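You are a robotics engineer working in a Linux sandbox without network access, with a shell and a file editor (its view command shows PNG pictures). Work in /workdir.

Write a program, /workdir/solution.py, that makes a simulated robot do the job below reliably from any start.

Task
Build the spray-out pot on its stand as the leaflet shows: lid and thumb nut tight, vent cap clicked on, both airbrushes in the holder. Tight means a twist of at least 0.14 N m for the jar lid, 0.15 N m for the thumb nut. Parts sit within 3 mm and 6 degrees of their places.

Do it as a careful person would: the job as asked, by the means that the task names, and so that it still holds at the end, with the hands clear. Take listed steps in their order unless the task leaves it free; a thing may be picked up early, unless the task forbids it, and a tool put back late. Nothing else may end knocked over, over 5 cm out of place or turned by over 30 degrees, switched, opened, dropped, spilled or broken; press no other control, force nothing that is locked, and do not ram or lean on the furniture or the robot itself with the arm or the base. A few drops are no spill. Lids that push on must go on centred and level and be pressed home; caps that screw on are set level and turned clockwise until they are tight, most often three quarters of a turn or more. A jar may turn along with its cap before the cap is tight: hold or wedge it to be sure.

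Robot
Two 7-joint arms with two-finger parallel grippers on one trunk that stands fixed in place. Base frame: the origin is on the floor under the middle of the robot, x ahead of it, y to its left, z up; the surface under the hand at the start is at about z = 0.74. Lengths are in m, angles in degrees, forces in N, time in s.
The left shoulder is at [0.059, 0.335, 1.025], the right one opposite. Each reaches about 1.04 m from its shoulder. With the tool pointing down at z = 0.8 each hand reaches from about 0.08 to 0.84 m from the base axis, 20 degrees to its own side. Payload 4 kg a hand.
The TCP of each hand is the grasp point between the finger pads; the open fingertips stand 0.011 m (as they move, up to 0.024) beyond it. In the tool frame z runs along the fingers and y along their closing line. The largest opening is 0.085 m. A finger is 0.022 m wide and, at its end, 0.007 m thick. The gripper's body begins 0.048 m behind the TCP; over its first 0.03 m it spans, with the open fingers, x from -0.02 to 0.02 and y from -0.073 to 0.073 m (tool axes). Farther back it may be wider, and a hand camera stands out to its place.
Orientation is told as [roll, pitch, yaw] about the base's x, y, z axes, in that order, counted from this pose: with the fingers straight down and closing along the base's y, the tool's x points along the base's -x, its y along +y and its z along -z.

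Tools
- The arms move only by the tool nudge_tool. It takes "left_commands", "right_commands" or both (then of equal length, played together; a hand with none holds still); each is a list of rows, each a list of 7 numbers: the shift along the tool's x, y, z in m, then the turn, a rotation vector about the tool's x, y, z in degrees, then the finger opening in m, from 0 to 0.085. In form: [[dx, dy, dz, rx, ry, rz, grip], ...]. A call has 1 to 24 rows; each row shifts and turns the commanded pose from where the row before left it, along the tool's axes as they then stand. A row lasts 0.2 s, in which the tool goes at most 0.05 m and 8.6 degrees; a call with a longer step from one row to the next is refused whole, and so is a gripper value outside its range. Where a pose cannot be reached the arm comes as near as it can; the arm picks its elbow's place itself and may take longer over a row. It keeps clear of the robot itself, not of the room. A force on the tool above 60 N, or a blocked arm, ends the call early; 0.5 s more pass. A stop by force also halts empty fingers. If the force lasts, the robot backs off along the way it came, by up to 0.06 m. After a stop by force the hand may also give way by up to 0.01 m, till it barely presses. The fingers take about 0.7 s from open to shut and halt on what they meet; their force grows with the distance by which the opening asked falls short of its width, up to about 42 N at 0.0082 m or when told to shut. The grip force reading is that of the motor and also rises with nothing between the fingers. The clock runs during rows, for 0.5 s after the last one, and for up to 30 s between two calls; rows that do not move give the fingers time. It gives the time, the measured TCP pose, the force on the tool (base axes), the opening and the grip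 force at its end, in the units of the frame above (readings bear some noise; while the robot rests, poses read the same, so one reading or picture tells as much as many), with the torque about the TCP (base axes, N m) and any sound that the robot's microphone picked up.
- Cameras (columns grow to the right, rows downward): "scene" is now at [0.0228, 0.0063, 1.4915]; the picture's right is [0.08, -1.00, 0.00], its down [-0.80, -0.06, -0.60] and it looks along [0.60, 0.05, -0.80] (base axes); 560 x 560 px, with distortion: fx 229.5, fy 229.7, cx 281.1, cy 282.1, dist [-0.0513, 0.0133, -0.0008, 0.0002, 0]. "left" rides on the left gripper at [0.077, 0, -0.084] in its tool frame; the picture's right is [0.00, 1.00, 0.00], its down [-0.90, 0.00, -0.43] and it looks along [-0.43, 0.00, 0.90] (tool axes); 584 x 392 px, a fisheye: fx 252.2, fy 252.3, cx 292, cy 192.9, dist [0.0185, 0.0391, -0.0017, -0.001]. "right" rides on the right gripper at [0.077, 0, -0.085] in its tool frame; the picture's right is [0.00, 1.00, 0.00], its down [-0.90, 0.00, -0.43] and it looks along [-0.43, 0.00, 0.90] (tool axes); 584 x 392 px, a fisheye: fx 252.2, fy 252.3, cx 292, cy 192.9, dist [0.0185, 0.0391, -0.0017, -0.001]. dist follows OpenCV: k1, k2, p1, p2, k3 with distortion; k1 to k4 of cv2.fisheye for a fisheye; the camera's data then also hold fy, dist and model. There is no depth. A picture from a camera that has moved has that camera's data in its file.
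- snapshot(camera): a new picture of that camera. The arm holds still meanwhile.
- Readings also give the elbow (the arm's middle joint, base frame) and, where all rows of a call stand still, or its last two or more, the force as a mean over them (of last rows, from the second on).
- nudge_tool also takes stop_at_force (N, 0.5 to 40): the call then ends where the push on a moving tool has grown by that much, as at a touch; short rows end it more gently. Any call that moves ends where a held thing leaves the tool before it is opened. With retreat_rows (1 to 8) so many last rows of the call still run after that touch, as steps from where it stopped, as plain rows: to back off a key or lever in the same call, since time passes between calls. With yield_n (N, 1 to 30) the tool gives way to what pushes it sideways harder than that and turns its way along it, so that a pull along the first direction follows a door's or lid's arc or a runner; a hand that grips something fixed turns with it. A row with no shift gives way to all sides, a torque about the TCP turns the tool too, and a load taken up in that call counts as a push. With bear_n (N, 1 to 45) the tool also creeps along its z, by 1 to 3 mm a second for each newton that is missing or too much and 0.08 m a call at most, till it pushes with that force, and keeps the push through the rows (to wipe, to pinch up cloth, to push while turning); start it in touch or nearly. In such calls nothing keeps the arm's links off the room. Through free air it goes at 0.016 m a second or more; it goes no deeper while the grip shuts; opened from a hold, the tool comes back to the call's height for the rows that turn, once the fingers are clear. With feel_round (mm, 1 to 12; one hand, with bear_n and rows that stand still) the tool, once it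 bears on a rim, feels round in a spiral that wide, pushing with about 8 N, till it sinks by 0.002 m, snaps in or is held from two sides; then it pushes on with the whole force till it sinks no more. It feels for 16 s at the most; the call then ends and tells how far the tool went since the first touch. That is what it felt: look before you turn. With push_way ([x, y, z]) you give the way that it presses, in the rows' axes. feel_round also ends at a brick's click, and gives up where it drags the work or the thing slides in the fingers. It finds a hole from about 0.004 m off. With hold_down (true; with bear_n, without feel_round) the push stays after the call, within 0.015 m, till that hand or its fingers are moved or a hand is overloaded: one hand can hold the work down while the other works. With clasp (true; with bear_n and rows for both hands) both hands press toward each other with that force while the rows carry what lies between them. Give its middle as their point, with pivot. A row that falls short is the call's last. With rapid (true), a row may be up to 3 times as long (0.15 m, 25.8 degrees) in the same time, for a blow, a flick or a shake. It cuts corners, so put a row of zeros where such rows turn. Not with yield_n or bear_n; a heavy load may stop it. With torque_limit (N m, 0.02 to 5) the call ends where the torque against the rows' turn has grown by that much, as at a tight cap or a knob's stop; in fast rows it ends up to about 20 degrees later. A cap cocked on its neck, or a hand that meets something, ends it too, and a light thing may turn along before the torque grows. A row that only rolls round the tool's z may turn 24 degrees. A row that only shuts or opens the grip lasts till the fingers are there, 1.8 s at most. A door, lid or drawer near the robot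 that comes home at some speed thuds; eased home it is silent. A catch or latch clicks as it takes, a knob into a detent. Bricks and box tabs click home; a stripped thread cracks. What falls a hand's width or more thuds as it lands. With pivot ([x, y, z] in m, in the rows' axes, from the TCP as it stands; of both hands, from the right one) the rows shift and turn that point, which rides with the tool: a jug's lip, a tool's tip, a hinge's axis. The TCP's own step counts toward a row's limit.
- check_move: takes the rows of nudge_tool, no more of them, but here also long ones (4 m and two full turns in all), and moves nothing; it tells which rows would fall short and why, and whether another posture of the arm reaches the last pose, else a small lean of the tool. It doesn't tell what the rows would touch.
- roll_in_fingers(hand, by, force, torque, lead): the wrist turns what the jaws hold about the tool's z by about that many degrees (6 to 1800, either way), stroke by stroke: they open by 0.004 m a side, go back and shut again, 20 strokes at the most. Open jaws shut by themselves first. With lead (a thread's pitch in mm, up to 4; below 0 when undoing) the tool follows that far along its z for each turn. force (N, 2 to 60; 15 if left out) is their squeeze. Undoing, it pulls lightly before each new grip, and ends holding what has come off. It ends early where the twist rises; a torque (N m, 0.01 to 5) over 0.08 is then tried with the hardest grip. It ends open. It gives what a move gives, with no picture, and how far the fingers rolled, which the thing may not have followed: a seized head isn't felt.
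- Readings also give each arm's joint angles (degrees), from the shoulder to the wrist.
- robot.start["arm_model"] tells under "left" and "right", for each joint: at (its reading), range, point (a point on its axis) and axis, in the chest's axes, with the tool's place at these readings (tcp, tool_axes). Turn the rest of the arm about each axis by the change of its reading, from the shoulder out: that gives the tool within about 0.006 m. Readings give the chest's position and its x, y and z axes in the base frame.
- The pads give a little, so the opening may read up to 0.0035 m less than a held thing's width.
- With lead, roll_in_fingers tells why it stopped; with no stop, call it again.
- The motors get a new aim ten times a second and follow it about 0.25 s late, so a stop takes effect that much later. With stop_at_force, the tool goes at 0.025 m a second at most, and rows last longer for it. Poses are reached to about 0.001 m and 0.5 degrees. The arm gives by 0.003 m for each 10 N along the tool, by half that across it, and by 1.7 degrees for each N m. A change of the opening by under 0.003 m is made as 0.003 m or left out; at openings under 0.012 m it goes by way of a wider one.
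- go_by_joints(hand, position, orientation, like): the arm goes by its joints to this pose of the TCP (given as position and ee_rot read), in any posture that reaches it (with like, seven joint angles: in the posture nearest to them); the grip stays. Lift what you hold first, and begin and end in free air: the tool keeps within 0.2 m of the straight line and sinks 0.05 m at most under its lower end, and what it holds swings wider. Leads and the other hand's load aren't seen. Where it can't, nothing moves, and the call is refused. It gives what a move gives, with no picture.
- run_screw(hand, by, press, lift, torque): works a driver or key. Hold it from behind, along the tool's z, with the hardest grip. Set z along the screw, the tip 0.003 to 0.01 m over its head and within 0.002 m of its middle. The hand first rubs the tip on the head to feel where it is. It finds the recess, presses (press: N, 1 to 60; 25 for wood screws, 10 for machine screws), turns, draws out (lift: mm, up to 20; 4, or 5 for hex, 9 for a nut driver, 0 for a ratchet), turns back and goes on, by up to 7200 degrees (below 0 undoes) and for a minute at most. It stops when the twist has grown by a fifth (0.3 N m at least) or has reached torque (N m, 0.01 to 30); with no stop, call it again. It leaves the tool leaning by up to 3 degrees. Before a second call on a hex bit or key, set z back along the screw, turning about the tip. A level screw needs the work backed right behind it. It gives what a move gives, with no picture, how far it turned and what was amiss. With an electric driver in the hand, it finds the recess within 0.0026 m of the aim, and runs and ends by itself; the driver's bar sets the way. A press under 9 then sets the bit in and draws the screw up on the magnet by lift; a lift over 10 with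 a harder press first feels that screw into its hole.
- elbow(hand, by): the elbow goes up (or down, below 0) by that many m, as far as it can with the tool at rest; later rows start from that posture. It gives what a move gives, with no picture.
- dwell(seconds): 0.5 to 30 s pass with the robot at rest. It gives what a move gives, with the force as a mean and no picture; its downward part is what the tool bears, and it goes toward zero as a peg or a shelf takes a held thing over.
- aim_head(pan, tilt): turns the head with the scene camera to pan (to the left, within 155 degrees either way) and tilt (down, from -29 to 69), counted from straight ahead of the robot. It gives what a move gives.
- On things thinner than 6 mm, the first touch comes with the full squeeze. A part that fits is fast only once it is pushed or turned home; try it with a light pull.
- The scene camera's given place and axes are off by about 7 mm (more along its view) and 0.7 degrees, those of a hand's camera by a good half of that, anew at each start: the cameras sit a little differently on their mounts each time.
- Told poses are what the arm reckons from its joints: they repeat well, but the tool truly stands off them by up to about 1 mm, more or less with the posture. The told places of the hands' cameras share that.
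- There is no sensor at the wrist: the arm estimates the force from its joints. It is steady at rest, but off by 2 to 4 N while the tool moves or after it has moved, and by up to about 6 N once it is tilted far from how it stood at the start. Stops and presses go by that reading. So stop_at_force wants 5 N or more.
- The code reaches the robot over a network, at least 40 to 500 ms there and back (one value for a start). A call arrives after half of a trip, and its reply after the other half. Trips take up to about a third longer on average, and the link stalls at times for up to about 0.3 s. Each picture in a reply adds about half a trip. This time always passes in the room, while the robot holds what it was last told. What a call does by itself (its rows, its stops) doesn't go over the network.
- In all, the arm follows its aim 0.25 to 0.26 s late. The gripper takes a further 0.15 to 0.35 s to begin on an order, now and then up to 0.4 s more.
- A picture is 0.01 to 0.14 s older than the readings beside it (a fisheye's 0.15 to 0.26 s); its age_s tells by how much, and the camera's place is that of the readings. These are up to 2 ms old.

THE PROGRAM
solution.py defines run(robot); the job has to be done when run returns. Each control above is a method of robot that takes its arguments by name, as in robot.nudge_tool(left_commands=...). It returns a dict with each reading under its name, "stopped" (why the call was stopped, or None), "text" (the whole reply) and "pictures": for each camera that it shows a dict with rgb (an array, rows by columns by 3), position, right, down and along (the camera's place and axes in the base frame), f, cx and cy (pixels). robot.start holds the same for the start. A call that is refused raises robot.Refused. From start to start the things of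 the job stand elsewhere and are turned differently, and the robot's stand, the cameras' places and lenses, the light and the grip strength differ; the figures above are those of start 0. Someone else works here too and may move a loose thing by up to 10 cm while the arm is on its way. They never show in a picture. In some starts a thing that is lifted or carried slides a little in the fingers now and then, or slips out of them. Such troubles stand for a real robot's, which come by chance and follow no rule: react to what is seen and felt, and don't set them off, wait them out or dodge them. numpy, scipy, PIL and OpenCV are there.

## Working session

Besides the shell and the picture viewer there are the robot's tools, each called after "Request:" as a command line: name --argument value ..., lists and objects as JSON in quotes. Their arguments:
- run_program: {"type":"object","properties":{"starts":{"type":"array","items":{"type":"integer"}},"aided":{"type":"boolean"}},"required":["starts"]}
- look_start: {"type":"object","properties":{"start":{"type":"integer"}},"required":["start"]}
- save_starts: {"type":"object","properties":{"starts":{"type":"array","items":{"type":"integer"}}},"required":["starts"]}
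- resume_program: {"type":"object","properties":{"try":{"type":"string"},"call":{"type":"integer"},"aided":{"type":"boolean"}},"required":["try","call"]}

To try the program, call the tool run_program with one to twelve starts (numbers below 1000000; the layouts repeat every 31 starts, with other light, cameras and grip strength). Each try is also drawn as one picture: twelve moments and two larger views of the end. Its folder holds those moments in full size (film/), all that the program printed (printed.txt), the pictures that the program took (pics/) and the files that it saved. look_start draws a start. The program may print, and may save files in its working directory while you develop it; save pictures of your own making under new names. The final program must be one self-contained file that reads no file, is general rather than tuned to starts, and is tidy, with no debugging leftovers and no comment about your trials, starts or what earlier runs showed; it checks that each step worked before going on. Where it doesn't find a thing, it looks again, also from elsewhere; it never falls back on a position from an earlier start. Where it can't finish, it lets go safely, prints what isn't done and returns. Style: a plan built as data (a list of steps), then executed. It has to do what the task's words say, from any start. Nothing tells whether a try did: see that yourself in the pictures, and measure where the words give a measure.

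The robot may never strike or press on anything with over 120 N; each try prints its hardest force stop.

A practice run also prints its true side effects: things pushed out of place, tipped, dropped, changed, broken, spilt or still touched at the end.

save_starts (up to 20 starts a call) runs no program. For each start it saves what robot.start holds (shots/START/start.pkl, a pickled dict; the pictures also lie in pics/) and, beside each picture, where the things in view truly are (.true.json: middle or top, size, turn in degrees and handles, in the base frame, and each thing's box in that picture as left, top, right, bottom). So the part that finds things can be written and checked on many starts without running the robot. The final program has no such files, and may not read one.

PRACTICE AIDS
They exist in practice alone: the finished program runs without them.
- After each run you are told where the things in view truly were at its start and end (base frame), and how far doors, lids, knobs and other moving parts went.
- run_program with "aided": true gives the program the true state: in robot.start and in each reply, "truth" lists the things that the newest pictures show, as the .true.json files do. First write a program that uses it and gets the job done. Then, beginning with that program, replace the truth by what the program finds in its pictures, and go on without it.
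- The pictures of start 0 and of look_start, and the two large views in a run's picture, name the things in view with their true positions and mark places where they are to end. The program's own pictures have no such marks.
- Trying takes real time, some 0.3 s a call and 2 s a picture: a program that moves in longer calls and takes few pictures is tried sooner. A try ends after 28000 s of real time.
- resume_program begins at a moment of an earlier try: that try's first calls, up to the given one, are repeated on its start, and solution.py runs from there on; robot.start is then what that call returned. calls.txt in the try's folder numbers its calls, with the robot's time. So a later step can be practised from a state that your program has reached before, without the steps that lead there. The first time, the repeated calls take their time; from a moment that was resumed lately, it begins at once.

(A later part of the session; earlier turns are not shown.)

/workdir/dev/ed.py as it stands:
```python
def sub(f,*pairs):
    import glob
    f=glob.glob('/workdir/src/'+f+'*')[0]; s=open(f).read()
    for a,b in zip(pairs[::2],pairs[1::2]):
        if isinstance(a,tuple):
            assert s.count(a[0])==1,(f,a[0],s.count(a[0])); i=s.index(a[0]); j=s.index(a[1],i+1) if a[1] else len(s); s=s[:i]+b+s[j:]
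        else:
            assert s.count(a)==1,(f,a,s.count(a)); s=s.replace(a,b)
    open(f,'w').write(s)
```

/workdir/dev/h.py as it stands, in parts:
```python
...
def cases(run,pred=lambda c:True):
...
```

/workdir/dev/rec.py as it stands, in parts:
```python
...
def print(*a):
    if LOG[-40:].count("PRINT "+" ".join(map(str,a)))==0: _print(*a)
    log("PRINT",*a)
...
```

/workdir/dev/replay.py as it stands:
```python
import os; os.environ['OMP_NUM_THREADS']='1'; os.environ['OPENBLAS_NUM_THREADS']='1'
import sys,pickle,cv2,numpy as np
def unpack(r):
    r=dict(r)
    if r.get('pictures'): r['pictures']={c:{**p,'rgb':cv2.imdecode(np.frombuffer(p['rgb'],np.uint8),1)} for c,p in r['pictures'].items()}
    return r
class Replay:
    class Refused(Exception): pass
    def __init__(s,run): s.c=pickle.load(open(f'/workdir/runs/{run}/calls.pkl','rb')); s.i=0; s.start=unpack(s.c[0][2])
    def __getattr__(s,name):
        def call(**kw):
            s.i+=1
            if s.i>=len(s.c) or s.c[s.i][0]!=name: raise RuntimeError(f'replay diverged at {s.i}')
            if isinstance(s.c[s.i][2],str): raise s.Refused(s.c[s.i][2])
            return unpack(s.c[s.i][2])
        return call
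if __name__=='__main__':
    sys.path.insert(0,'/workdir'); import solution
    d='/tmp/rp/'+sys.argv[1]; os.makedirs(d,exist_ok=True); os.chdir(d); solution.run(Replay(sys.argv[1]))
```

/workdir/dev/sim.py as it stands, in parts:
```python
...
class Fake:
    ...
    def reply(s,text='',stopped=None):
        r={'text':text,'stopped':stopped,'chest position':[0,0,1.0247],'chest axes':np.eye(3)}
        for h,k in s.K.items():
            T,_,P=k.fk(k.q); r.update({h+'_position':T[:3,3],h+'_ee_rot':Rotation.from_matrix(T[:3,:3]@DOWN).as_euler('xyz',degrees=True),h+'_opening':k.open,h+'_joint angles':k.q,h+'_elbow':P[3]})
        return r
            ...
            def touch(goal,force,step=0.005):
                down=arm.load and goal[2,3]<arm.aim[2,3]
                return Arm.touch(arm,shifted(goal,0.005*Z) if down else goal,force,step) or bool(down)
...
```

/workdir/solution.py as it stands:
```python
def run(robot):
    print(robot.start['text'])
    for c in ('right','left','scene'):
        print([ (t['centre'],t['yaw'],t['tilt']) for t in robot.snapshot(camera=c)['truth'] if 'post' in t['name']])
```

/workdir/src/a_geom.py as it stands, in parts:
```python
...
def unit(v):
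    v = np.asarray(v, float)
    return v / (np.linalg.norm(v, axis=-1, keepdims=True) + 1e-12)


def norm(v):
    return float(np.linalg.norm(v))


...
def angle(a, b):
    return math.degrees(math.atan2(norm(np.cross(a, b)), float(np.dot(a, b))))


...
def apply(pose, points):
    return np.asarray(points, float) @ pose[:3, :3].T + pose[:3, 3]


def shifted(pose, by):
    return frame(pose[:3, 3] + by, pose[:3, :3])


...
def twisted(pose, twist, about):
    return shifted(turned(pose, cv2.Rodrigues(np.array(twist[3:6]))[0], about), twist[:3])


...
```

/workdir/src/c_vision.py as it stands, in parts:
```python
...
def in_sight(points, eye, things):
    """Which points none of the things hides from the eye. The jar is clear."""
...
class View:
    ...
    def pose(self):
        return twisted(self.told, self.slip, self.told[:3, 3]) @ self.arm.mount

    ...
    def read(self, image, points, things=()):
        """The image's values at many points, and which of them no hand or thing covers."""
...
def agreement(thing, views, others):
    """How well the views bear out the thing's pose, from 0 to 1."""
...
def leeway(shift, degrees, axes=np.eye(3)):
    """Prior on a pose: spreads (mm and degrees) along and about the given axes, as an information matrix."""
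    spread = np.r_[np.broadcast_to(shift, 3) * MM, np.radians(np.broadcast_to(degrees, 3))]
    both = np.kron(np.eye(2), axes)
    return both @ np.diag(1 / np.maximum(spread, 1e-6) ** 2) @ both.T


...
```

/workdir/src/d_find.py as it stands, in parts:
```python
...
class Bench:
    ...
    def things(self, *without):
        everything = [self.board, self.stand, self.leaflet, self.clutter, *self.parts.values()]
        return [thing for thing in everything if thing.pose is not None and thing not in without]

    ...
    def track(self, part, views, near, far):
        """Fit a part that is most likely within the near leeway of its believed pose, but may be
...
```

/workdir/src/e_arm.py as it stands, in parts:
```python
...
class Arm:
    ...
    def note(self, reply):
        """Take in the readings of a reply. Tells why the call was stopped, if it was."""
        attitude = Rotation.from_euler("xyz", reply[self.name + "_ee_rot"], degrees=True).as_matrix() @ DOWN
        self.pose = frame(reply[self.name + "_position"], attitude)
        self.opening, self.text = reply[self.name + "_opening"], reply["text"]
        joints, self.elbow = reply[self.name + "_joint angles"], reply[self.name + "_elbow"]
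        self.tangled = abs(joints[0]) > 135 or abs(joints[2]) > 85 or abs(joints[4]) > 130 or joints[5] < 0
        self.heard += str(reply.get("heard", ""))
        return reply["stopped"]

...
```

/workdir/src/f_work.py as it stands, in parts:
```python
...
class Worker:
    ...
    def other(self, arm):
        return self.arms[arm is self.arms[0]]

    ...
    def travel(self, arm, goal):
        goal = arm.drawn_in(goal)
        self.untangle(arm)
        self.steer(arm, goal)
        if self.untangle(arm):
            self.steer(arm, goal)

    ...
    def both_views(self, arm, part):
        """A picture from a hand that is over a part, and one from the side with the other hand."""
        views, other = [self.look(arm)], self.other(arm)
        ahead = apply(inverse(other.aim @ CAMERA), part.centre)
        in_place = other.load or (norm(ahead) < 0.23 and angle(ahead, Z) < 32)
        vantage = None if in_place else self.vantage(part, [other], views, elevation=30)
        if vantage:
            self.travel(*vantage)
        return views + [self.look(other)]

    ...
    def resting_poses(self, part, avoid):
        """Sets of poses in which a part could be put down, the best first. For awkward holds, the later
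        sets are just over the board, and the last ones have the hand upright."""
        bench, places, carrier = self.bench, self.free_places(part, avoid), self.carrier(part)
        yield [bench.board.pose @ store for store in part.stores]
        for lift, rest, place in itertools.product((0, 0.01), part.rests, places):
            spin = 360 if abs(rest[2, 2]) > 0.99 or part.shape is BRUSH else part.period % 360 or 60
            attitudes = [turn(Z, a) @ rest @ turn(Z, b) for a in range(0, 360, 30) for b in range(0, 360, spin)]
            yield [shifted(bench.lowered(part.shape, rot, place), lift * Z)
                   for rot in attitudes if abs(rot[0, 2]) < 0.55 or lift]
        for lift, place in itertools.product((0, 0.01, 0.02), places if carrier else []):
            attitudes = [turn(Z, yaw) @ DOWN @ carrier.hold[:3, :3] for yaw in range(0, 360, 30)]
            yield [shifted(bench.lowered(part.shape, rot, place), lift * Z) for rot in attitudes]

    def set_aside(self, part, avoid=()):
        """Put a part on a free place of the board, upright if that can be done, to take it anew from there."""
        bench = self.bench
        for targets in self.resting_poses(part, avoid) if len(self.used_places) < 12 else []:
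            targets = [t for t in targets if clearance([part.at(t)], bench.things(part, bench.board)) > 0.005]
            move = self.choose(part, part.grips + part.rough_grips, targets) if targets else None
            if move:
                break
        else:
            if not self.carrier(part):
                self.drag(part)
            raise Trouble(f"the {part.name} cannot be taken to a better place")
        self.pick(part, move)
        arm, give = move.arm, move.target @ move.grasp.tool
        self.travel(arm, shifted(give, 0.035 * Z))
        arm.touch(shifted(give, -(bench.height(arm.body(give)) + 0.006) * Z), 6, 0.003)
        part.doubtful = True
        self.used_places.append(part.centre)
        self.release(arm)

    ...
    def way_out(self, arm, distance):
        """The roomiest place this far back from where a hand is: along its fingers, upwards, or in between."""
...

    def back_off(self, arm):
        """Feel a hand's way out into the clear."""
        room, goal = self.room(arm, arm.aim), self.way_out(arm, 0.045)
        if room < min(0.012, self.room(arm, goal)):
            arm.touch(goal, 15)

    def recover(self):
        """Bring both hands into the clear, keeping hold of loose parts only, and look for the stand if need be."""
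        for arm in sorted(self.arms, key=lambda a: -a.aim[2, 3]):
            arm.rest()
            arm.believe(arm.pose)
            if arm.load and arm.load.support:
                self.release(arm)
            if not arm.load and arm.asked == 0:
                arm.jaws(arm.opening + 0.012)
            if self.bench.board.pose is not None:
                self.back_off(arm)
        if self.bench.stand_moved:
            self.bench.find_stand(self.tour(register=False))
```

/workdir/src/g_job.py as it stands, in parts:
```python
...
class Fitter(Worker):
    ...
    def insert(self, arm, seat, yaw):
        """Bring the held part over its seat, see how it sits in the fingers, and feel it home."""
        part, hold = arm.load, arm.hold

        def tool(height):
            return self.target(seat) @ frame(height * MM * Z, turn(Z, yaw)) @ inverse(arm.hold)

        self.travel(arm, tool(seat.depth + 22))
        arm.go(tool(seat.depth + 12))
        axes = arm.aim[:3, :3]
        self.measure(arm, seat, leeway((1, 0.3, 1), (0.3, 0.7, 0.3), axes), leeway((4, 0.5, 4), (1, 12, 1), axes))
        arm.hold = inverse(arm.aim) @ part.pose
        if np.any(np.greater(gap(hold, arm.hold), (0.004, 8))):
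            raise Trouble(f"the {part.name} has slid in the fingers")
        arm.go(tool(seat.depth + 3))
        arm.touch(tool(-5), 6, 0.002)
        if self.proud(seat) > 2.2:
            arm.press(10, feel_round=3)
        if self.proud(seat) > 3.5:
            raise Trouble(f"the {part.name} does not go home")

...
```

```bash
cd /workdir/dev && python3 - <<'EOF'
exec(open('/workdir/dev/ed.py').read())
sub('e','''        self.opening, self.text = reply[self.name + "_opening"], reply["text"]
''','''        self.opening, self.force = reply[self.name + "_opening"], reply[self.name + "_wrist_force"]
        self.text = reply["text"]
''')
sub('f','''        in_place = other.load or (norm(ahead) < 0.23 and angle(ahead, Z) < 32)
''','''        open_view = in_sight(part.skin, apply(other.aim, CAMERA[:3, 3]), self.bench.things(part)).mean() > 0.5
        in_place = other.load or (norm(ahead) < 0.23 and angle(ahead, Z) < 32 and open_view)
''',('    def back_off(self, arm):','    def recover('),'''    def back_off(self, arm):
        """Give way to whatever presses on a hand, and feel its way out into the clear."""
        if norm(arm.force) > 12:
            arm.touch(shifted(arm.aim, 0.02 * unit(arm.force)), 15)
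        room, goal = self.room(arm, arm.aim), self.way_out(arm, 0.045)
        if room < min(0.012, self.room(arm, goal)):
            arm.touch(goal, 15)

''','''        yield [bench.board.pose @ store for store in part.stores]
''','''        yield [bench.board.pose @ store for store in part.stores if not part.doubtful]
''','''        self.travel(arm, shifted(give, 0.035 * Z))
''','''        self.travel(arm, shifted(give, (0.035 + part.doubtful * part.shape.radius) * Z))
''')
sub('g','''        self.travel(arm, tool(seat.depth + 22))
        arm.go(tool(seat.depth + 12))
''','''        self.travel(arm, tool(seat.depth + 32))
        if arm.touch(tool(seat.depth + 12), 9):
            arm.go(shifted(arm.aim, 0.012 * Z))
''')
EOF
cat > t27.py <<'EOF'
"""In-hand search after a large slide: the belief is moved instead of the part."""
from h import *
import collections
from multiprocessing import Pool
def job(run):
    out=[]; rng=np.random.default_rng(int(run[9:]))
    for c,b,p,V in cases(run,lambda c:c['kind']=='shows' and 'priors' in c):
        near,far=c['priors'][:2]; tool=V[0].tool; ax=tool[:3,:3]
        if abs(np.linalg.det(near[:3,:3])**(-1/6)/MM-0.3**(1/3))>.01: continue
        good=p.pose; a0=agreement(p,V,b.things(p)); s=min(p.shape.radius*0.6,.033)
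        for k in range(2):
            tw=np.r_[ax@(rng.normal(0,s/5),0,-rng.uniform(.3,1)*s),ax@np.radians(rng.normal(0,(3,15,3)))]
            p.pose=twisted(good,tw,apply(tool,.012*Z)); t=time.time()
            ok=SEARCH(b,p,V,near,far,ax); e=norm(p.centre-apply(good,p.shape.centre))/MM; a=angle(p.pose[:3,2],good[:3,2])
            out.append((p.name,'good' if ok and e<1.5 and a<3 else 'WRONG' if ok else 'lost',time.time()-t,a0,agreement(p,V,b.things(p)),e,a))
    return out
def SEARCH(b,p,V,near,far,ax):
    if 'old' in sys.argv: return b.track(p,V,near,far)
    return b.track(p,V,*[leeway(*l,ax) for l in IN_HAND])
if __name__=='__main__':
    R=sum(Pool(2).map(job,[f'029_start{k}' for k in (11,18,19,21,23,24,25,26)]),[])
    for n in dict.fromkeys(r[0] for r in R):
        Q=[r for r in R if r[0]==n]; print(n,dict(collections.Counter(r[1] for r in Q)),f'{np.mean([r[2] for r in Q]):.1f}s a0 min {min(r[3] for r in Q):.2f}',' '.join(f'{r[3]:.2f}/{r[4]:.2f}/{r[5]:.0f}mm/{r[6]:.0f}' for r in Q if r[1]=='WRONG'))
EOF
time python3 t27.py old; tail -3 /tmp/sim2.txt | cut -c1-250
```

```text
jar {'lost': 13, 'good': 2, 'WRONG': 1} 1.9s a0 min 0.46 0.47/0.30/2mm/3
splash guard {'WRONG': 4, 'good': 12} 1.7s a0 min 0.70 0.73/0.72/2mm/1 0.73/0.70/3mm/3 0.74/0.74/2mm/5 0.74/0.76/2mm/1
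lid {'good': 10, 'WRONG': 5, 'lost': 1} 1.9s a0 min 0.48 0.56/0.49/5mm/4 0.53/0.50/3mm/1 0.61/0.57/2mm/1 0.61/0.45/1mm/4 0.48/0.40/4mm/3
filter {'lost': 10, 'WRONG': 5, 'good': 1} 1.0s a0 min 0.34 0.48/0.49/0mm/6 0.48/0.49/0mm/6 0.57/0.42/3mm/4 0.49/0.51/0mm/6 0.49/0.49/0mm/6
vent cap {'good': 15, 'WRONG': 1} 1.0s a0 min 0.69 0.69/0.66/0mm/4
post {'WRONG': 6, 'lost': 9, 'good': 1} 1.4s a0 min 0.38 0.52/0.35/26mm/3 0.45/0.28/31mm/7 0.55/0.35/27mm/1 0.38/0.41/33mm/8 0.48/0.31/19mm/10 0.59/0.49/32mm/1
holder bar {'WRONG': 2, 'lost': 5, 'good': 9} 1.7s a0 min 0.73 0.76/0.60/2mm/3 0.73/0.29/16mm/12
thumb nut {'good': 2, 'WRONG': 14} 0.7s a0 min 0.49 0.54/0.55/0mm/5 0.55/0.57/0mm/9 0.55/0.57/0mm/9 0.57/0.57/0mm/5 0.57/0.56/0mm/6 0.49/0.53/1mm/4 0.49/0.52/1mm/5 0.58/0.56/0mm/10 0.58/0.61/0mm/4 0.57/0.55/2mm/29 0.53/0.56/0mm/3 0.53/0.55/0mm/4 0.57/0.59/0mm/4 0.57/0.58/0mm/4
first airbrush {'lost': 4, 'good': 7, 'WRONG': 9} 2.8s a0 min 0.52 0.65/0.57/1mm/4 0.67/0.52/3mm/3 0.77/0.58/5mm/38 0.64/0.50/10mm/4 0.64/0.52/9mm/4 0.60/0.56/3mm/5 0.52/0.40/13mm/4 0.75/0.58/4mm/21 0.79/0.54/7mm/39
second airbrush {'lost': 19, 'good': 9, 'WRONG': 2} 2.8s a0 min 0.59 0.67/0.61/2mm/0 0.66/0.53/7mm/4
222 ok 612 {elbow: 6, slide: 1, drop: 2, drag: 1} {j6: 23.7, elb: 1.07, arms: 0.2} [1x the filter cannot be taken to a better place] 77s
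223 ok 785 {elbow: 9, slide: 2, drop: 4, aside: 3, drag: 1} {j6: 33.92, elb: 1.11, arms: 0.17} [1x the thumb nut cannot be taken to a better place] 260s
ok 120/124 calls 598 {'elbow': 971, 'slide': 200, 'aside': 143, 'drop': 143, 'drag': 23} cpu 40
real	3m39.953s
user	7m2.809s
sys	0m0.755s
```

```bash
cd /workdir && wc -l src/*.py && cat src/*.py > solution.py && cat src/d_find.py
```

```text
  217 src/a_geom.py
  227 src/b_parts.py
  248 src/c_vision.py
  261 src/d_find.py
  266 src/e_arm.py
  414 src/f_work.py
  324 src/g_job.py
 1957 total


# ---------------------------------------------------------------- finding things

CELL = 4 * MM


def grid(low, high, pitch):
    xs, ys = (np.arange(a, b + pitch / 2, pitch) for a, b in zip(low, high))
    return np.stack(np.broadcast_arrays(xs[:, None], ys, 0.0), -1)


def within(points, low, high):
    return np.all((points[..., :2] > low) & (points[..., :2] < high), axis=-1)


def votes(readings):
    """Mean of what several views read at the same points; it fades where few of them see a point."""
    return sum(values * seen for values, seen in readings) / (sum(seen for _, seen in readings) + 0.4)


def spots(vote, radius, count):
    """The cells in which a patch of about this radius stands out most, each with its long direction."""
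    size = radius / CELL
    response = cv2.GaussianBlur(vote, (0, 0), 0.5 * size) - 0.8 * cv2.GaussianBlur(vote, (0, 0), 1.2 * size)
    cells = np.moveaxis(np.indices(vote.shape), 0, -1)
    least = max(0.2 * response.max(), 0.015)
    for _ in range(count):
        peak = np.unravel_index(response.argmax(), vote.shape)
        if response[peak] < least:
            return
        near = np.linalg.norm(cells - peak, axis=2) < 1.1 * size
        spread = np.cov(cells[near].T, aweights=vote[near] ** 2 + 1e-9)
        response[near] = 0
        yield peak, heading(np.linalg.eigh(spread)[1][:, 1])


def match_warmth(views, areas):
    """The pose on the board's level, if any, at which some weighted areas best match the wood's warm colour."""
    points = grid((0.1, -0.8), (1.1, 0.8), CELL) + Z * (TABLE_HEIGHT + BOARD_THICKNESS)
    readings = []
    for view in views:
        warmth, seen = view.read(np.log((view.image[..., 0] + 4) / (view.image[..., 2] + 4)), points)
        readings.append((ramp(warmth - np.percentile(warmth[seen], 35), 0.08, 0.3) - 0.5, seen))
    vote, best, pose = votes(readings), 0.2, None
    for yaw in range(-40, 41, 2):
        local = grid((-0.44, -0.44), (0.44, 0.44), CELL) @ turn(Z, yaw)
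        kernel = sum(weight * area / area.sum() for weight, area in areas(local))
        score = cv2.filter2D(vote, -1, kernel, borderType=cv2.BORDER_CONSTANT)
        if score.max() > best:
            best, pose = score.max(), frame(points.reshape(-1, 3)[score.argmax()], turn(Z, yaw))
    return pose


def spun(thing, poses, views, others):
    """The one of these poses, turned about the thing's axis, in which its telltale matches best."""
    feature, axis, angles = TELLTALES[thing.shape]
    return max((pose @ frame(rot=turn(axis, degrees)) for pose in poses for degrees in angles),
               key=lambda pose: evidence(Thing("telltale", feature, pose), views, [thing.at(pose), *others]))


class Bench:
    """What is known of the work place."""

    def __init__(self):
        self.board, self.stand = Thing("board", BOARD), Thing("stand", STAND)
        self.leaflet, self.clutter = Thing("leaflet", LEAFLET), Thing("clutter", CLUTTER)
        self.parts, self.stand_moved = make_parts(), False

    def things(self, *without):
        everything = [self.board, self.stand, self.leaflet, self.clutter, *self.parts.values()]
        return [thing for thing in everything if thing.pose is not None and thing not in without]

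    def ground(self, points):
        """Height of the table, the board or the stand's plate under each point."""
        on_board = within(apply(inverse(self.board.pose), points), BOARD_LOW, BOARD_HIGH)
        on_plate = within(apply(inverse(self.stand.pose), points), -PLATE[:2] / 2, PLATE[:2] / 2)
        return self.board.pose[2, 3] - BOARD_THICKNESS * ~on_board + PLATE[2] * on_plate

    def height(self, things):
        """How far the lowest point of these things is over the ground."""
        points = np.vstack([thing.skin for thing in things])
        return float(np.min(points[:, 2] - self.ground(points)))

    def obstacles(self, *without):
        return self.things(self.board, *without) + [Thing("blocks", BLOCKS, self.board.pose)]

    def balance(self, view):
        if self.board.pose is not None:
            wood = grid(BOARD_LOW + 0.015, BOARD_HIGH - 0.015, 0.015).reshape(-1, 3)
            view.balance(apply(self.board.pose, wood), self.things(self.board, self.clutter))

    def find_board(self, views):
        """Look for a warm rectangle with the grey stand on it. Tells whether there is one."""
        def areas(local):
            plate, board = within(local, -PLATE[:2] / 2, PLATE[:2] / 2), within(local, BOARD_LOW, BOARD_HIGH)
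            border = within(local, BOARD_LOW - 0.04, BOARD_HIGH + 0.04) & ~board
            return (0.5, board & ~plate), (-0.25, plate), (-0.25, border)

        self.board.pose = self.stand.pose = self.clutter.pose = match_warmth(views, areas)
        return self.board.pose is not None

    def find_stand(self, views):
        """Look for the stand by itself, once it has been moved on the board."""
        def areas(local):
            plate, around = (within(local, -PLATE[:2] / 2 - more, PLATE[:2] / 2 + more) for more in (0, 0.03))
            return (-0.5, plate), (0.5, around & ~plate)

        before, others = self.stand.pose, self.things(self.stand)
        copy = self.stand.at(match_warmth(views, areas))
        if copy.pose is not None:
            fit({copy: leeway((20, 20, 0.3), (0.01, 0.01, 5))}, views, others, WIDE + COARSE + FINE)
            if agreement(copy, views, others) > 0.45:
                self.stand.pose = copy.pose
                self.carry_along(self.stand, before)
        self.stand_moved = False

    def calibrate(self, views):
        """Fit board, stand and the cameras' mounts together. Tells whether the views agree with the result."""
        for view in views:
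            self.balance(view)
        priors = {thing: leeway((20, 20, 3), (0.01, 0.01, 3)) for thing in (self.board, self.stand)}
        fit(priors, views, passes=WIDE + COARSE + FINE, slip=True, mounts=True)
        fit(priors, views, passes=FINE[2:], slip=True, mounts=True, pads=True)
        self.clutter.pose = self.board.pose
        return agreement(self.stand, views, [self.board]) > 0.5

    def find_leaflet(self, views):
        """The leaflet leans behind the board, anywhere along it."""
        sheet = grid((0.01, -0.2), (0.12, 0.2), 0.01).reshape(-1, 3) @ LEAFLET_LEAN.T
        poses = [self.board.pose @ frame((0.215, y, -BOARD_THICKNESS)) for y in np.arange(-0.2, 0.2, 0.005)]
        points = np.array([apply(pose, sheet) for pose in poses])
        vote = votes([view.read(view.colour("paper"), points) for view in views])
        self.leaflet.pose = poses[vote.mean(1).argmax()]
        fit({self.leaflet: leeway((15, 15, 1), (0.01, 0.01, 4))}, views, passes=[(14, True)] * 3 + COARSE)

    def lowered(self, shape, rot, place):
        """The pose in which a shape, held in this attitude with its middle over a place, touches the ground."""
        pose = frame(place - rot @ shape.centre, rot)
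        points = apply(pose, shape.skin)
        return shifted(pose, Z * np.max(self.ground(points) - points[:, 2]))

    def settled(self, shape, rot, place):
        """The same, after it has tipped as far as it would."""
        for step in (8, 8, 8, 4, 4, 2, 2, 1, 0.5):
            tips = [rot] + [turn(turn(Z, way) @ X, step) @ rot for way in range(0, 360, 45)]
            rot = min(tips, key=lambda r: apply(self.lowered(shape, r, place), shape.centre)[2])
        return self.lowered(shape, rot, place)

    def guesses(self, part, rest, place, direction):
        """Poses of a part whose coloured patch shows at this place, long in this direction."""
        painted = part.shape.painted
        extent = np.ptp(painted.corners @ rest.T, axis=0)
        if max(extent[:2]) > 2 * min(extent[:2]):
            yaws = direction - 90 * extent[:2].argmax() + np.array([0, 180])
        else:
            yaws = [0] if abs(rest[2, 2]) > 0.99 else range(0, 360, 45)
        for yaw in yaws:
            rot = turn(Z, yaw) @ rest
            middle = place + rot @ (part.shape.centre - painted.centre)
            level, leaning = self.lowered(part.shape, rot, middle), self.settled(part.shape, rot, middle)
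            yield from [leaning] if gap(level, leaning)[1] < 12 else [leaning, level]

    def best_views(self, thing, views, others, count=5):
        points = apply(thing.pose, thing.shape.skin[::5])
        worth = [view.sees(points, others).mean() ** 2 / norm(view.pose[:3, 3] - thing.centre) for view in views]
        return [views[k] for k in np.argsort(worth)[::-1][:count] if worth[k] > 0.8]

    def trial(self, part, pose, views):
        """Fit a part from a first guess: the weight of the evidence, the fitted copy and the views that show it."""
        copy, others = part.at(pose), self.things(part)
        views = self.best_views(copy, views, others)
        if len(views) < 2:
            return 0.0, copy, views
        height = self.height([copy])
        fit({copy: leeway((8, 8, 1.5), (4, 4, 15))}, views, others)
        overlaps = any(other.distance(copy.centre[None])[0] < 0 for other in others)
        likelihood = 0 if overlaps else 1 - 0.4 * ramp(abs(self.height([copy]) - height), 2.5 * MM, 4.5 * MM)
        return likelihood * agreement(copy, views, others), copy, views

    def polish(self, part, views):
        """Fit a part finely, as it leans or set level, whichever the views bear out."""
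        others, rot, fits = self.things(part), part.pose[:3, :3], []
        level = self.lowered(part.shape, swing(rot[:, 2], Z * np.sign(rot[2, 2])) @ rot, part.centre)
        for pose, tilt, favour in [(part.pose, 4, 0)] + [(level, 0.01, 0.04)] * (gap(level, part.pose)[1] < 10):
            copy, prior = part.at(pose), leeway((2, 2, tilt / 4), (tilt, tilt, 4))
            fit({copy: prior}, views, others, COARSE[3:] + FINE)
            if part.shape in TELLTALES:
                flipped = copy.pose @ turned(frame(), turn(Y, 180), part.shape.painted.centre)
                may_be_flipped = part.shape is not BRUSH and self.height([part.at(flipped)]) > -3 * MM
                copy.pose = spun(copy, [copy.pose] + [flipped] * may_be_flipped, views, others)
                fit({copy: prior}, views, others, FINE)
            fits.append((agreement(copy, views, others) + favour, copy.pose))
        part.pose = max(fits, key=lambda pair: pair[0])[1]
        if not part.period:
            part.pose = part.pose @ frame(rot=turn(Z, heading(-Z @ part.pose[:3, :3])))

    def find(self, part, views):
        """Search the views for a loose part. Tells whether it was found."""
        trials = [self.trial(part, self.board.pose @ store, views) for store in part.stores]
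        painted, colour = part.shape.painted, part.shape.colour or "black"
        if not any(trial[0] > part.seen_from for trial in trials):
            points = apply(self.board.pose, grid(AREA_LOW, AREA_HIGH, CELL))
            points[..., 2] = self.ground(points) + 0.55 * np.ptp(painted.corners, axis=0).min()
            covers = self.things(part, self.board, self.clutter, *[self.stand] * (colour != "black"))
            vote = votes([view.read(view.colour(colour), points, covers) for view in views])
            for cell, direction in spots(vote, painted.radius, 4):
                for rest in part.rests:
                    trials += [self.trial(part, pose, views) for pose in self.guesses(part, rest, points[cell], direction)]
        score, copy, views = max(trials, key=lambda trial: trial[0], default=(0, None, []))
        part.doubtful = score < part.seen_from
        if not part.doubtful:
            part.pose = copy.pose
            self.polish(part, views)
        return not part.doubtful

    def carry_along(self, thing, before):
        """A thing has moved from the pose before: what is fitted on it has moved with it."""
        for part in self.parts.values():
            if part.support is thing:
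                earlier, part.pose = part.pose, thing.pose @ inverse(before) @ part.pose
                self.carry_along(part, earlier)

    def register(self, view):
        """Correct the pose of a new view, and that of the stand, by the board's and the stand's edges."""
        fixed = {self.board: leeway(0.05, 0.01), self.stand: leeway((0.5, 0.5, 0.05), (0.01, 0.01, 0.3))}
        before = self.stand.pose
        fit(fixed, [view], self.things(*fixed), [(6, False)] + FINE, slip=True)
        self.carry_along(self.stand, before)

    def follow(self, thing, views, prior, passes):
        """Correct the pose of a thing that is about where it is believed to be."""
        before = thing.pose
        fit({thing: prior}, views, self.things(thing), passes)
        self.carry_along(thing, before)

    def shows(self, part, views):
        return agreement(part, views, self.things(part)) > min(0.8 * part.seen_from, 0.27)

    def track(self, part, views, near, far):
        """Fit a part that is most likely within the near leeway of its believed pose, but may be
        anywhere within the far one. Tells whether the views show it."""
        others, believed = self.things(part), part.at(part.pose)
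        fit({part: near}, views, others, FINE)
        best = max(1.1 * agreement(part, views, others) + 0.04, 0.8 * part.seen_from)
        twists = np.random.default_rng(0).multivariate_normal(np.zeros(6), np.linalg.inv(far), 40)
        for count, twist in enumerate([np.zeros(6), *twists]):
            if count > 5 and best > part.seen_from + 0.15:
                break
            copy = part.at(twisted(believed.pose, twist, believed.centre))
            fit({copy: far}, views, others)
            moved = np.r_[copy.centre - believed.centre, np.radians(rotvec((copy.pose @ inverse(believed.pose))[:3, :3]))]
            score = agreement(copy, views, others) - 0.015 * min(moved @ far @ moved, 8)
            if score > best:
                best, part.pose = score, copy.pose
        if part.shape in TELLTALES:
            copy = part.at(spun(part, [part.pose], views, others))
            fit({copy: near}, views, others, FINE)
            if agreement(copy, views, others) > agreement(part, views, others) + 0.01:
                part.pose = copy.pose
        return self.shows(part, views)
```

```bash
cd /workdir && cat src/g_job.py
```

```text
# ---------------------------------------------------------------- fitting the parts

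SNUG_TORQUE = 0.42


@dataclass
class Thread:
    pitch: float
    turns: float
    torque: float


@dataclass
class Seat:
    """Where a part is set down: at a place (mm) in the frame of its support, entered from depth mm above.
    A threaded part goes on from there as it is turned. Seated, it may lean and be turned by so many degrees."""
    part: str
    support: str
    place: tuple
    depth: float
    thread: Thread = None
    lean: float = 5.0
    askew: float = 4.0


class Fitter(Worker):
    """The skills that the leaflet calls for."""

    def support(self, seat):
        return self.bench.parts.get(seat.support, self.bench.stand)

    def target(self, seat):
        support = self.support(seat).pose
        return frame(apply(support, np.array(seat.place) * MM), turn(Z, heading((support + self.bench.stand.pose)[:3, 0])))

    def proud(self, seat):
        """How many mm a part stands above its seat."""
        return (self.bench.parts[seat.part].pose - self.target(seat))[2, 3] / MM

    def measure(self, arm, seat, near, far):
        """Look with both hands at a part that is at its seat or just over it."""
        bench, part, support = self.bench, self.bench.parts[seat.part], self.support(seat)
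        views = self.both_views(arm, part)
        if evidence(bench.stand, views, bench.things(bench.stand)) < -80:
            bench.stand_moved = True
            raise Trouble("the stand is no longer where it was")
        if support is not bench.stand:
            bench.follow(support, views, leeway((0.7, 0.7, 0.1), (0.3, 0.3, 2)), FINE)
        if not bench.track(part, views, near, far):
            part.doubtful = True
            raise Trouble(f"the {part.name} is not seen where it should be")

    def insert(self, arm, seat, yaw):
        """Bring the held part over its seat, see how it sits in the fingers, and feel it home."""
        part, hold = arm.load, arm.hold

        def tool(height):
            return self.target(seat) @ frame(height * MM * Z, turn(Z, yaw)) @ inverse(arm.hold)

        self.travel(arm, tool(seat.depth + 32))
        if arm.touch(tool(seat.depth + 12), 9):
            arm.go(shifted(arm.aim, 0.012 * Z))
        axes = arm.aim[:3, :3]
        self.measure(arm, seat, leeway((1, 0.3, 1), (0.3, 0.7, 0.3), axes), leeway((4, 0.5, 4), (1, 12, 1), axes))
        arm.hold = inverse(arm.aim) @ part.pose
        if np.any(np.greater(gap(hold, arm.hold), (0.004, 8))):
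            raise Trouble(f"the {part.name} has slid in the fingers")
        arm.go(tool(seat.depth + 3))
        arm.touch(tool(-5), 6, 0.002)
        if self.proud(seat) > 2.2:
            arm.press(10, feel_round=3)
        if self.proud(seat) > 3.5:
            raise Trouble(f"the {part.name} does not go home")

    def check(self, arm, seat):
        """See whether a part sits in its place, and note it if so."""
        part = self.bench.parts[seat.part]
        part.support = None
        self.measure(arm, seat, leeway((1.5, 1.5, 1), (1, 1, 4)), leeway(6, 15))
        target = self.target(seat)
        off = inverse(target) @ squared(part.pose, target, 0 if seat.thread else part.period)
        if norm(off[:3, 3]) < 0.003 and angle(off[:3, 2], Z) < seat.lean and abs(heading(off[:3, 0])) < seat.askew:
            part.support = self.support(seat)
            part.pose = squared(part.pose, target, part.period)

    def put(self, seat):
        """Set a part into its seat, in stages where one grasp will not do."""
        part = self.bench.parts[seat.part]
        for _ in range(5):
            if part.support:
                return
            self.locate(part)
            target = self.target(seat)
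            move = self.choose(part, part.grips, alike(target, 0 if seat.thread else part.period), 15 if seat.thread else 100)
            if part.shape is BRUSH and part.pose[2, 2] < 0.8:
                staged = self.choose(part, part.grips, alike(target, 0))
                move = staged if move is None or move.cost > staged.cost + 2.5 else move
            if move is None:
                self.set_aside(part)
                continue
            self.pick(part, move)
            self.insert(move.arm, seat, heading((inverse(target) @ move.target)[:3, 0]))
            self.release(move.arm)
            self.check(move.arm, seat)
        if not part.support:
            raise Trouble(f"the {part.name} does not sit in its place")

    def review(self, seat):
        """Look once more at a fitted part, and set it right if it has been disturbed."""
        part = self.bench.parts[seat.part]
        if part.support:
            self.check(self.look_at(part, elevation=65).arm, seat)
        self.put(seat)

    def overhead(self, arm, part):
        """How awkward it is for an arm to work on a part from straight above."""
        pose = frame(part.centre + 0.055 * Z, turn(Z, 180) @ DOWN)
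        return arm.strain(pose) + arm.posture(pose).reach

    def station(self, arm, part, by=0):
        """Where to grasp an upright part from above so that the wrist has room to turn by some degrees."""
        upright = frame(part.pose[:3, 3], turn(Z, heading(part.pose[:3, 0])))

        def cost(pose):
            roll = arm.posture(pose).roll
            ends = np.array([roll, roll - np.clip(by, -170, 170)])
            return abs(roll - arm.posture(arm.aim).roll) + 1000 * np.any(np.abs(ends - 192) > 150)

        return min((upright @ grasp.tool for grasp in grasps([replace(part.grips[0], pitches=(0,))])), key=cost)

    def straddle(self, arm, seat):
        """Bring the open fingers down on both sides of a fitted part."""
        part = self.bench.parts[seat.part]
        arm.jaws((part.grips[0].width + 17) * MM)
        self.travel(arm, backed(self.station(arm, part, 170), 0.035))
        self.measure(arm, seat, leeway((1, 1, 0.5), (0.5, 0.5, 4)), leeway(3, 4))
        if arm.touch(self.station(arm, part, 170), 9):
            raise Trouble(f"the fingers met something on their way to the {part.name}")

    def twist(self, arm, seat, by, torque, pitch=0.0):
        """Turn a straddled part clockwise. Tells whether the twist rose to the torque."""
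        part, thread = self.bench.parts[seat.part], seat.thread
        arm.jaws((part.grips[0].width + 17) * MM)
        arm.go(*arm.sweep(arm.aim, self.station(arm, part, by)))
        rolled, tight = arm.roll(by, torque, pitch)
        height = np.clip(self.proud(seat) - abs(pitch) * rolled / 360, -thread.pitch * thread.turns, 0)
        part.pose = shifted(part.pose, (height - self.proud(seat)) * MM * Z) @ frame(rot=turn(Z, -rolled))
        self.measure(arm, seat, leeway((1, 1, 0.5), (0.5, 0.5, 8)), leeway(3, 4))
        return tight

    def screw_down(self, arm, seat):
        """Run a part down its thread, snug it, and try that it withstands the twist that is asked."""
        part, thread = self.bench.parts[seat.part], seat.thread
        stroke, proofs = 170 if part.period else 900, [thread.torque + spare for spare in (0.04, 0.04, 0.03, 0.02)]
        self.straddle(arm, seat)
        for _ in range(math.ceil(360 * (thread.turns + 0.5) / stroke)):
            if self.twist(arm, seat, stroke, proofs[0], thread.pitch):
                break
        if self.proud(seat) > 2.4 - thread.pitch * thread.turns:
            self.twist(arm, seat, -150, SNUG_TORQUE)
            raise Trouble(f"the {part.name} does not run down its thread")
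        self.twist(arm, seat, 30, SNUG_TORQUE)
        if not any(self.twist(arm, seat, 20, proof) for proof in proofs):
            raise Trouble(f"the {part.name} does not come tight")
        arm.go(backed(arm.aim, 0.035), step=0.012)

    def side_approach(self):
        """From where the jar can be held while the other arm turns the lid: the arm, its pose at
        the jar, the places that its hand passes, and the loose parts that are in its way."""
        bench, options = self.bench, []
        jar, loose = bench.parts["jar"], [part for part in bench.things() if isinstance(part, Part) and not part.support]
        for arm, grasp in itertools.product(self.arms, list(grasps([JAR_SIDE_GRIP]))):
            poses = [backed(shifted(grasp.tool, jar.pose[:3, 3]), back) for back in (0, 0.025, 0.05)]
            hands = [arm.body(pose, FULL_OPENING)[0] for pose in poses]
            cost = max(map(arm.strain, poses)) + 2 * self.overhead(self.other(arm), bench.parts["lid"])
            if cost < math.inf and clearance(hands, bench.obstacles(jar, *loose)) > 0.002:
                in_the_way = [part for part in loose if clearance(hands, [part]) < 0.003]
                cost += angle(grasp.tool[:3, 2], -arm.side * Y) / 60 + 8 * len(in_the_way)
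                cost += 10 * float(ramp(clearance(hands, bench.obstacles(jar, *in_the_way)), 0.008, 0))
                options.append((cost, arm, poses[0], hands, in_the_way))
        if not options:
            raise Trouble("the jar cannot be held from any side")
        return min(options, key=lambda option: option[0])[1:]

    def steady_jar(self):
        """Take hold of the jar from the side, under its lid."""
        jar = self.bench.parts["jar"]
        arm, pose, hands, in_the_way = self.side_approach()
        grasp = inverse(jar.pose) @ pose
        for part in in_the_way:
            self.locate(part)
            self.set_aside(part, hands)
        self.park(self.other(arm))
        arm.jaws(0.08)
        self.travel(arm, backed(jar.pose @ grasp, 0.05))
        self.look(arm)
        if arm.touch(jar.pose @ grasp, 9):
            raise Trouble("the fingers met something on their way to the jar")
        arm.grip(jar, JAR_SIDE_GRIP.width * MM)
        return arm

    def tighten_lid(self, seat):
        holder = self.steady_jar()
        self.screw_down(self.other(holder), seat)
        self.release(holder)

    def handier(self, part):
        """The arm that is better placed to work on a part from above; the other makes room."""
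        arm = min(self.arms, key=lambda a: self.overhead(a, part) + 2 * norm(a.aim[:2, 3] - part.centre[:2]))
        if norm(arm.aim[:2, 3] - part.centre[:2]) > 0.03:
            self.park(self.other(arm))
        return arm

    def tighten_nut(self, seat):
        self.screw_down(self.handier(self.bench.parts[seat.part]), seat)

    def face_port(self, seat):
        """Turn the shut jar in its ring, clockwise only, until the lid's port looks to the front."""
        lid = self.bench.parts[seat.part]
        arm = self.handier(lid)
        self.straddle(arm, seat)
        for _ in range(12):
            off = heading((inverse(self.bench.stand.pose) @ lid.pose)[:3, 0])
            if abs(off) < 4.5:
                arm.go(backed(arm.aim, 0.035), step=0.012)
                return
            self.twist(arm, seat, float(np.clip(off % 360, 6, 170)), SNUG_TORQUE)
        raise Trouble("the jar does not turn in its ring")

    def click_on(self, seat):
        """Press on the cap with the fingertips, harder each time, until it snaps."""
        cap = self.bench.parts[seat.part]
        self.put(seat)
        arm = self.handier(cap)
        arm.jaws(0.012)
        top = apply(cap.pose, 2 * cap.shape.centre)
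        pose = frame(top + fingertip(0.012) * Z, self.station(arm, cap)[:3, :3])
        self.travel(arm, backed(pose, 0.012))
        arm.touch(backed(pose, -0.004), 6, 0.002)
        for force in (15, 25, 35, 45):
            arm.press(force)
            clicked = any("snap" in listener.heard for listener in self.arms)
            if clicked:
                break
        arm.go(backed(pose, 0.02), step=0.008)
        self.check(arm, seat)
        if not (clicked and cap.support):
            raise Trouble(f"the {cap.name} does not click on")

    def withdraw(self):
        """Put down what is still held and take both hands away."""
        for arm in self.arms:
            if arm.load:
                self.set_aside(arm.load)
        for arm in sorted(self.arms, key=lambda a: -a.aim[2, 3]):
            self.park(arm)

    def carry_out(self, step):
        """Do a step, starting it afresh after any trouble. Tells whether it got done."""
        self.used_places.clear()
        for arm in self.arms:
            arm.shunned.clear()
        for attempt in range(ATTEMPTS):
            try:
                if attempt:
                    self.recover()
                step.skill(self, *step.arguments)
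                return True
            except (Trouble, self.robot.Refused) as trouble:
                print(f"{step.words}: {trouble}")
        return False


# ---------------------------------------------------------------- the plan

ATTEMPTS = 8


@dataclass
class Step:
    words: str
    skill: object
    arguments: tuple = ()


JAR_SEAT = Seat("jar", "stand", (0, 62, 12), 15)
GUARD_SEAT = Seat("splash guard", "jar", (0, 0, 42), 27)
LID_SEAT = Seat("lid", "jar", (0, 0, 62.5), 18, Thread(pitch=3, turns=1.5, torque=0.14))
FILTER_SEAT = Seat("filter", "lid", (0, 0, 27.3), 5)
CAP_SEAT = Seat("vent cap", "lid", (0, 0, 28), 15)
POST_SEAT = Seat("post", "stand", (0, -58, 12), 26)
BAR_SEAT = Seat("holder bar", "post", (0, 0, 85), 23)
NUT_SEAT = Seat("thumb nut", "post", (0, 0, 103), 5, Thread(pitch=1, turns=6, torque=0.15))
INNER_SEAT = Seat("first airbrush", "holder bar", (0, 40, 32), 17, lean=7, askew=2.8)
OUTER_SEAT = Seat("second airbrush", "holder bar", (0, -40, 32), 17, lean=7, askew=2.8)

PLAN = [
    Step("find the stand and the parts", Fitter.survey),
    Step("set the jar into the stand's ring", Fitter.put, (JAR_SEAT,)),
    Step("hang the splash guard into the jar", Fitter.put, (GUARD_SEAT,)),
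    Step("set the lid on the jar", Fitter.put, (LID_SEAT,)),
    Step("screw the lid tight", Fitter.tighten_lid, (LID_SEAT,)),
    Step("turn the lid's port to the front", Fitter.face_port, (LID_SEAT,)),
    Step("set the filter into the lid", Fitter.put, (FILTER_SEAT,)),
    Step("click the vent cap on", Fitter.click_on, (CAP_SEAT,)),
    Step("set the post into its socket", Fitter.put, (POST_SEAT,)),
    Step("set the holder bar on the post", Fitter.put, (BAR_SEAT,)),
    Step("set the thumb nut on the stud", Fitter.put, (NUT_SEAT,)),
    Step("screw the thumb nut tight", Fitter.tighten_nut, (NUT_SEAT,)),
    Step("set the first airbrush into the holder", Fitter.put, (INNER_SEAT,)),
    Step("set the second airbrush into the holder", Fitter.put, (OUTER_SEAT,)),
    Step("see that the first airbrush still sits right", Fitter.review, (INNER_SEAT,)),
    Step("see that the second airbrush still sits right", Fitter.review, (OUTER_SEAT,)),
]
LET_GO = [Step("free the hands", Fitter.recover), Step("take the hands away", Fitter.withdraw)]


def run(robot):
    fitter = Fitter(robot)
    left_over = list(itertools.dropwhile(fitter.carry_out, PLAN))
    left_over += [step for step in LET_GO if not fitter.carry_out(step)]
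    print("Not done: " + "; ".join(step.words for step in left_over) if left_over else "The pot is built.")
```

```bash
cd /workdir && cat dev/t27.py && cat dev/ed.py && cat dev/mk.sh
```

```text
"""In-hand search after a large slide: the belief is moved instead of the part."""
from h import *
import collections
from multiprocessing import Pool
def job(run):
    out=[]; rng=np.random.default_rng(int(run[9:]))
    for c,b,p,V in cases(run,lambda c:c['kind']=='shows' and 'priors' in c):
        near,far=c['priors'][:2]; tool=V[0].tool; ax=tool[:3,:3]
        if abs(np.linalg.det(near[:3,:3])**(-1/6)/MM-0.3**(1/3))>.01: continue
        good=p.pose; a0=agreement(p,V,b.things(p)); s=min(p.shape.radius*0.6,.033)
        for k in range(2):
            tw=np.r_[ax@(rng.normal(0,s/5),0,-rng.uniform(.3,1)*s),ax@np.radians(rng.normal(0,(3,15,3)))]
            p.pose=twisted(good,tw,apply(tool,.012*Z)); t=time.time()
            ok=SEARCH(b,p,V,near,far,ax); e=norm(p.centre-apply(good,p.shape.centre))/MM; a=angle(p.pose[:3,2],good[:3,2])
            out.append((p.name,'good' if ok and e<1.5 and a<3 else 'WRONG' if ok else 'lost',time.time()-t,a0,agreement(p,V,b.things(p)),e,a))
    return out
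def SEARCH(b,p,V,near,far,ax):
    if 'old' in sys.argv: return b.track(p,V,near,far)
    return b.track(p,V,*[leeway(*l,ax) for l in IN_HAND])
if __name__=='__main__':
    R=sum(Pool(2).map(job,[f'029_start{k}' for k in (11,18,19,21,23,24,25,26)]),[])
    for n in dict.fromkeys(r[0] for r in R):
        Q=[r for r in R if r[0]==n]; print(n,dict(collections.Counter(r[1] for r in Q)),f'{np.mean([r[2] for r in Q]):.1f}s a0 min {min(r[3] for r in Q):.2f}',' '.join(f'{r[3]:.2f}/{r[4]:.2f}/{r[5]:.0f}mm/{r[6]:.0f}' for r in Q if r[1]=='WRONG'))
def sub(f,*pairs):
    import glob
    f=glob.glob('/workdir/src/'+f+'*')[0]; s=open(f).read()
    for a,b in zip(pairs[::2],pairs[1::2]):
        if isinstance(a,tuple):
            assert s.count(a[0])==1,(f,a[0],s.count(a[0])); i=s.index(a[0]); j=s.index(a[1],i+1) if a[1] else len(s); s=s[:i]+b+s[j:]
        else:
            assert s.count(a)==1,(f,a,s.count(a)); s=s.replace(a,b)
    open(f,'w').write(s)
#!/bin/bash
cd /workdir; cat src/*.py dev/rec.py dev/$1 > solution.py; python3 -c "import solution"
```

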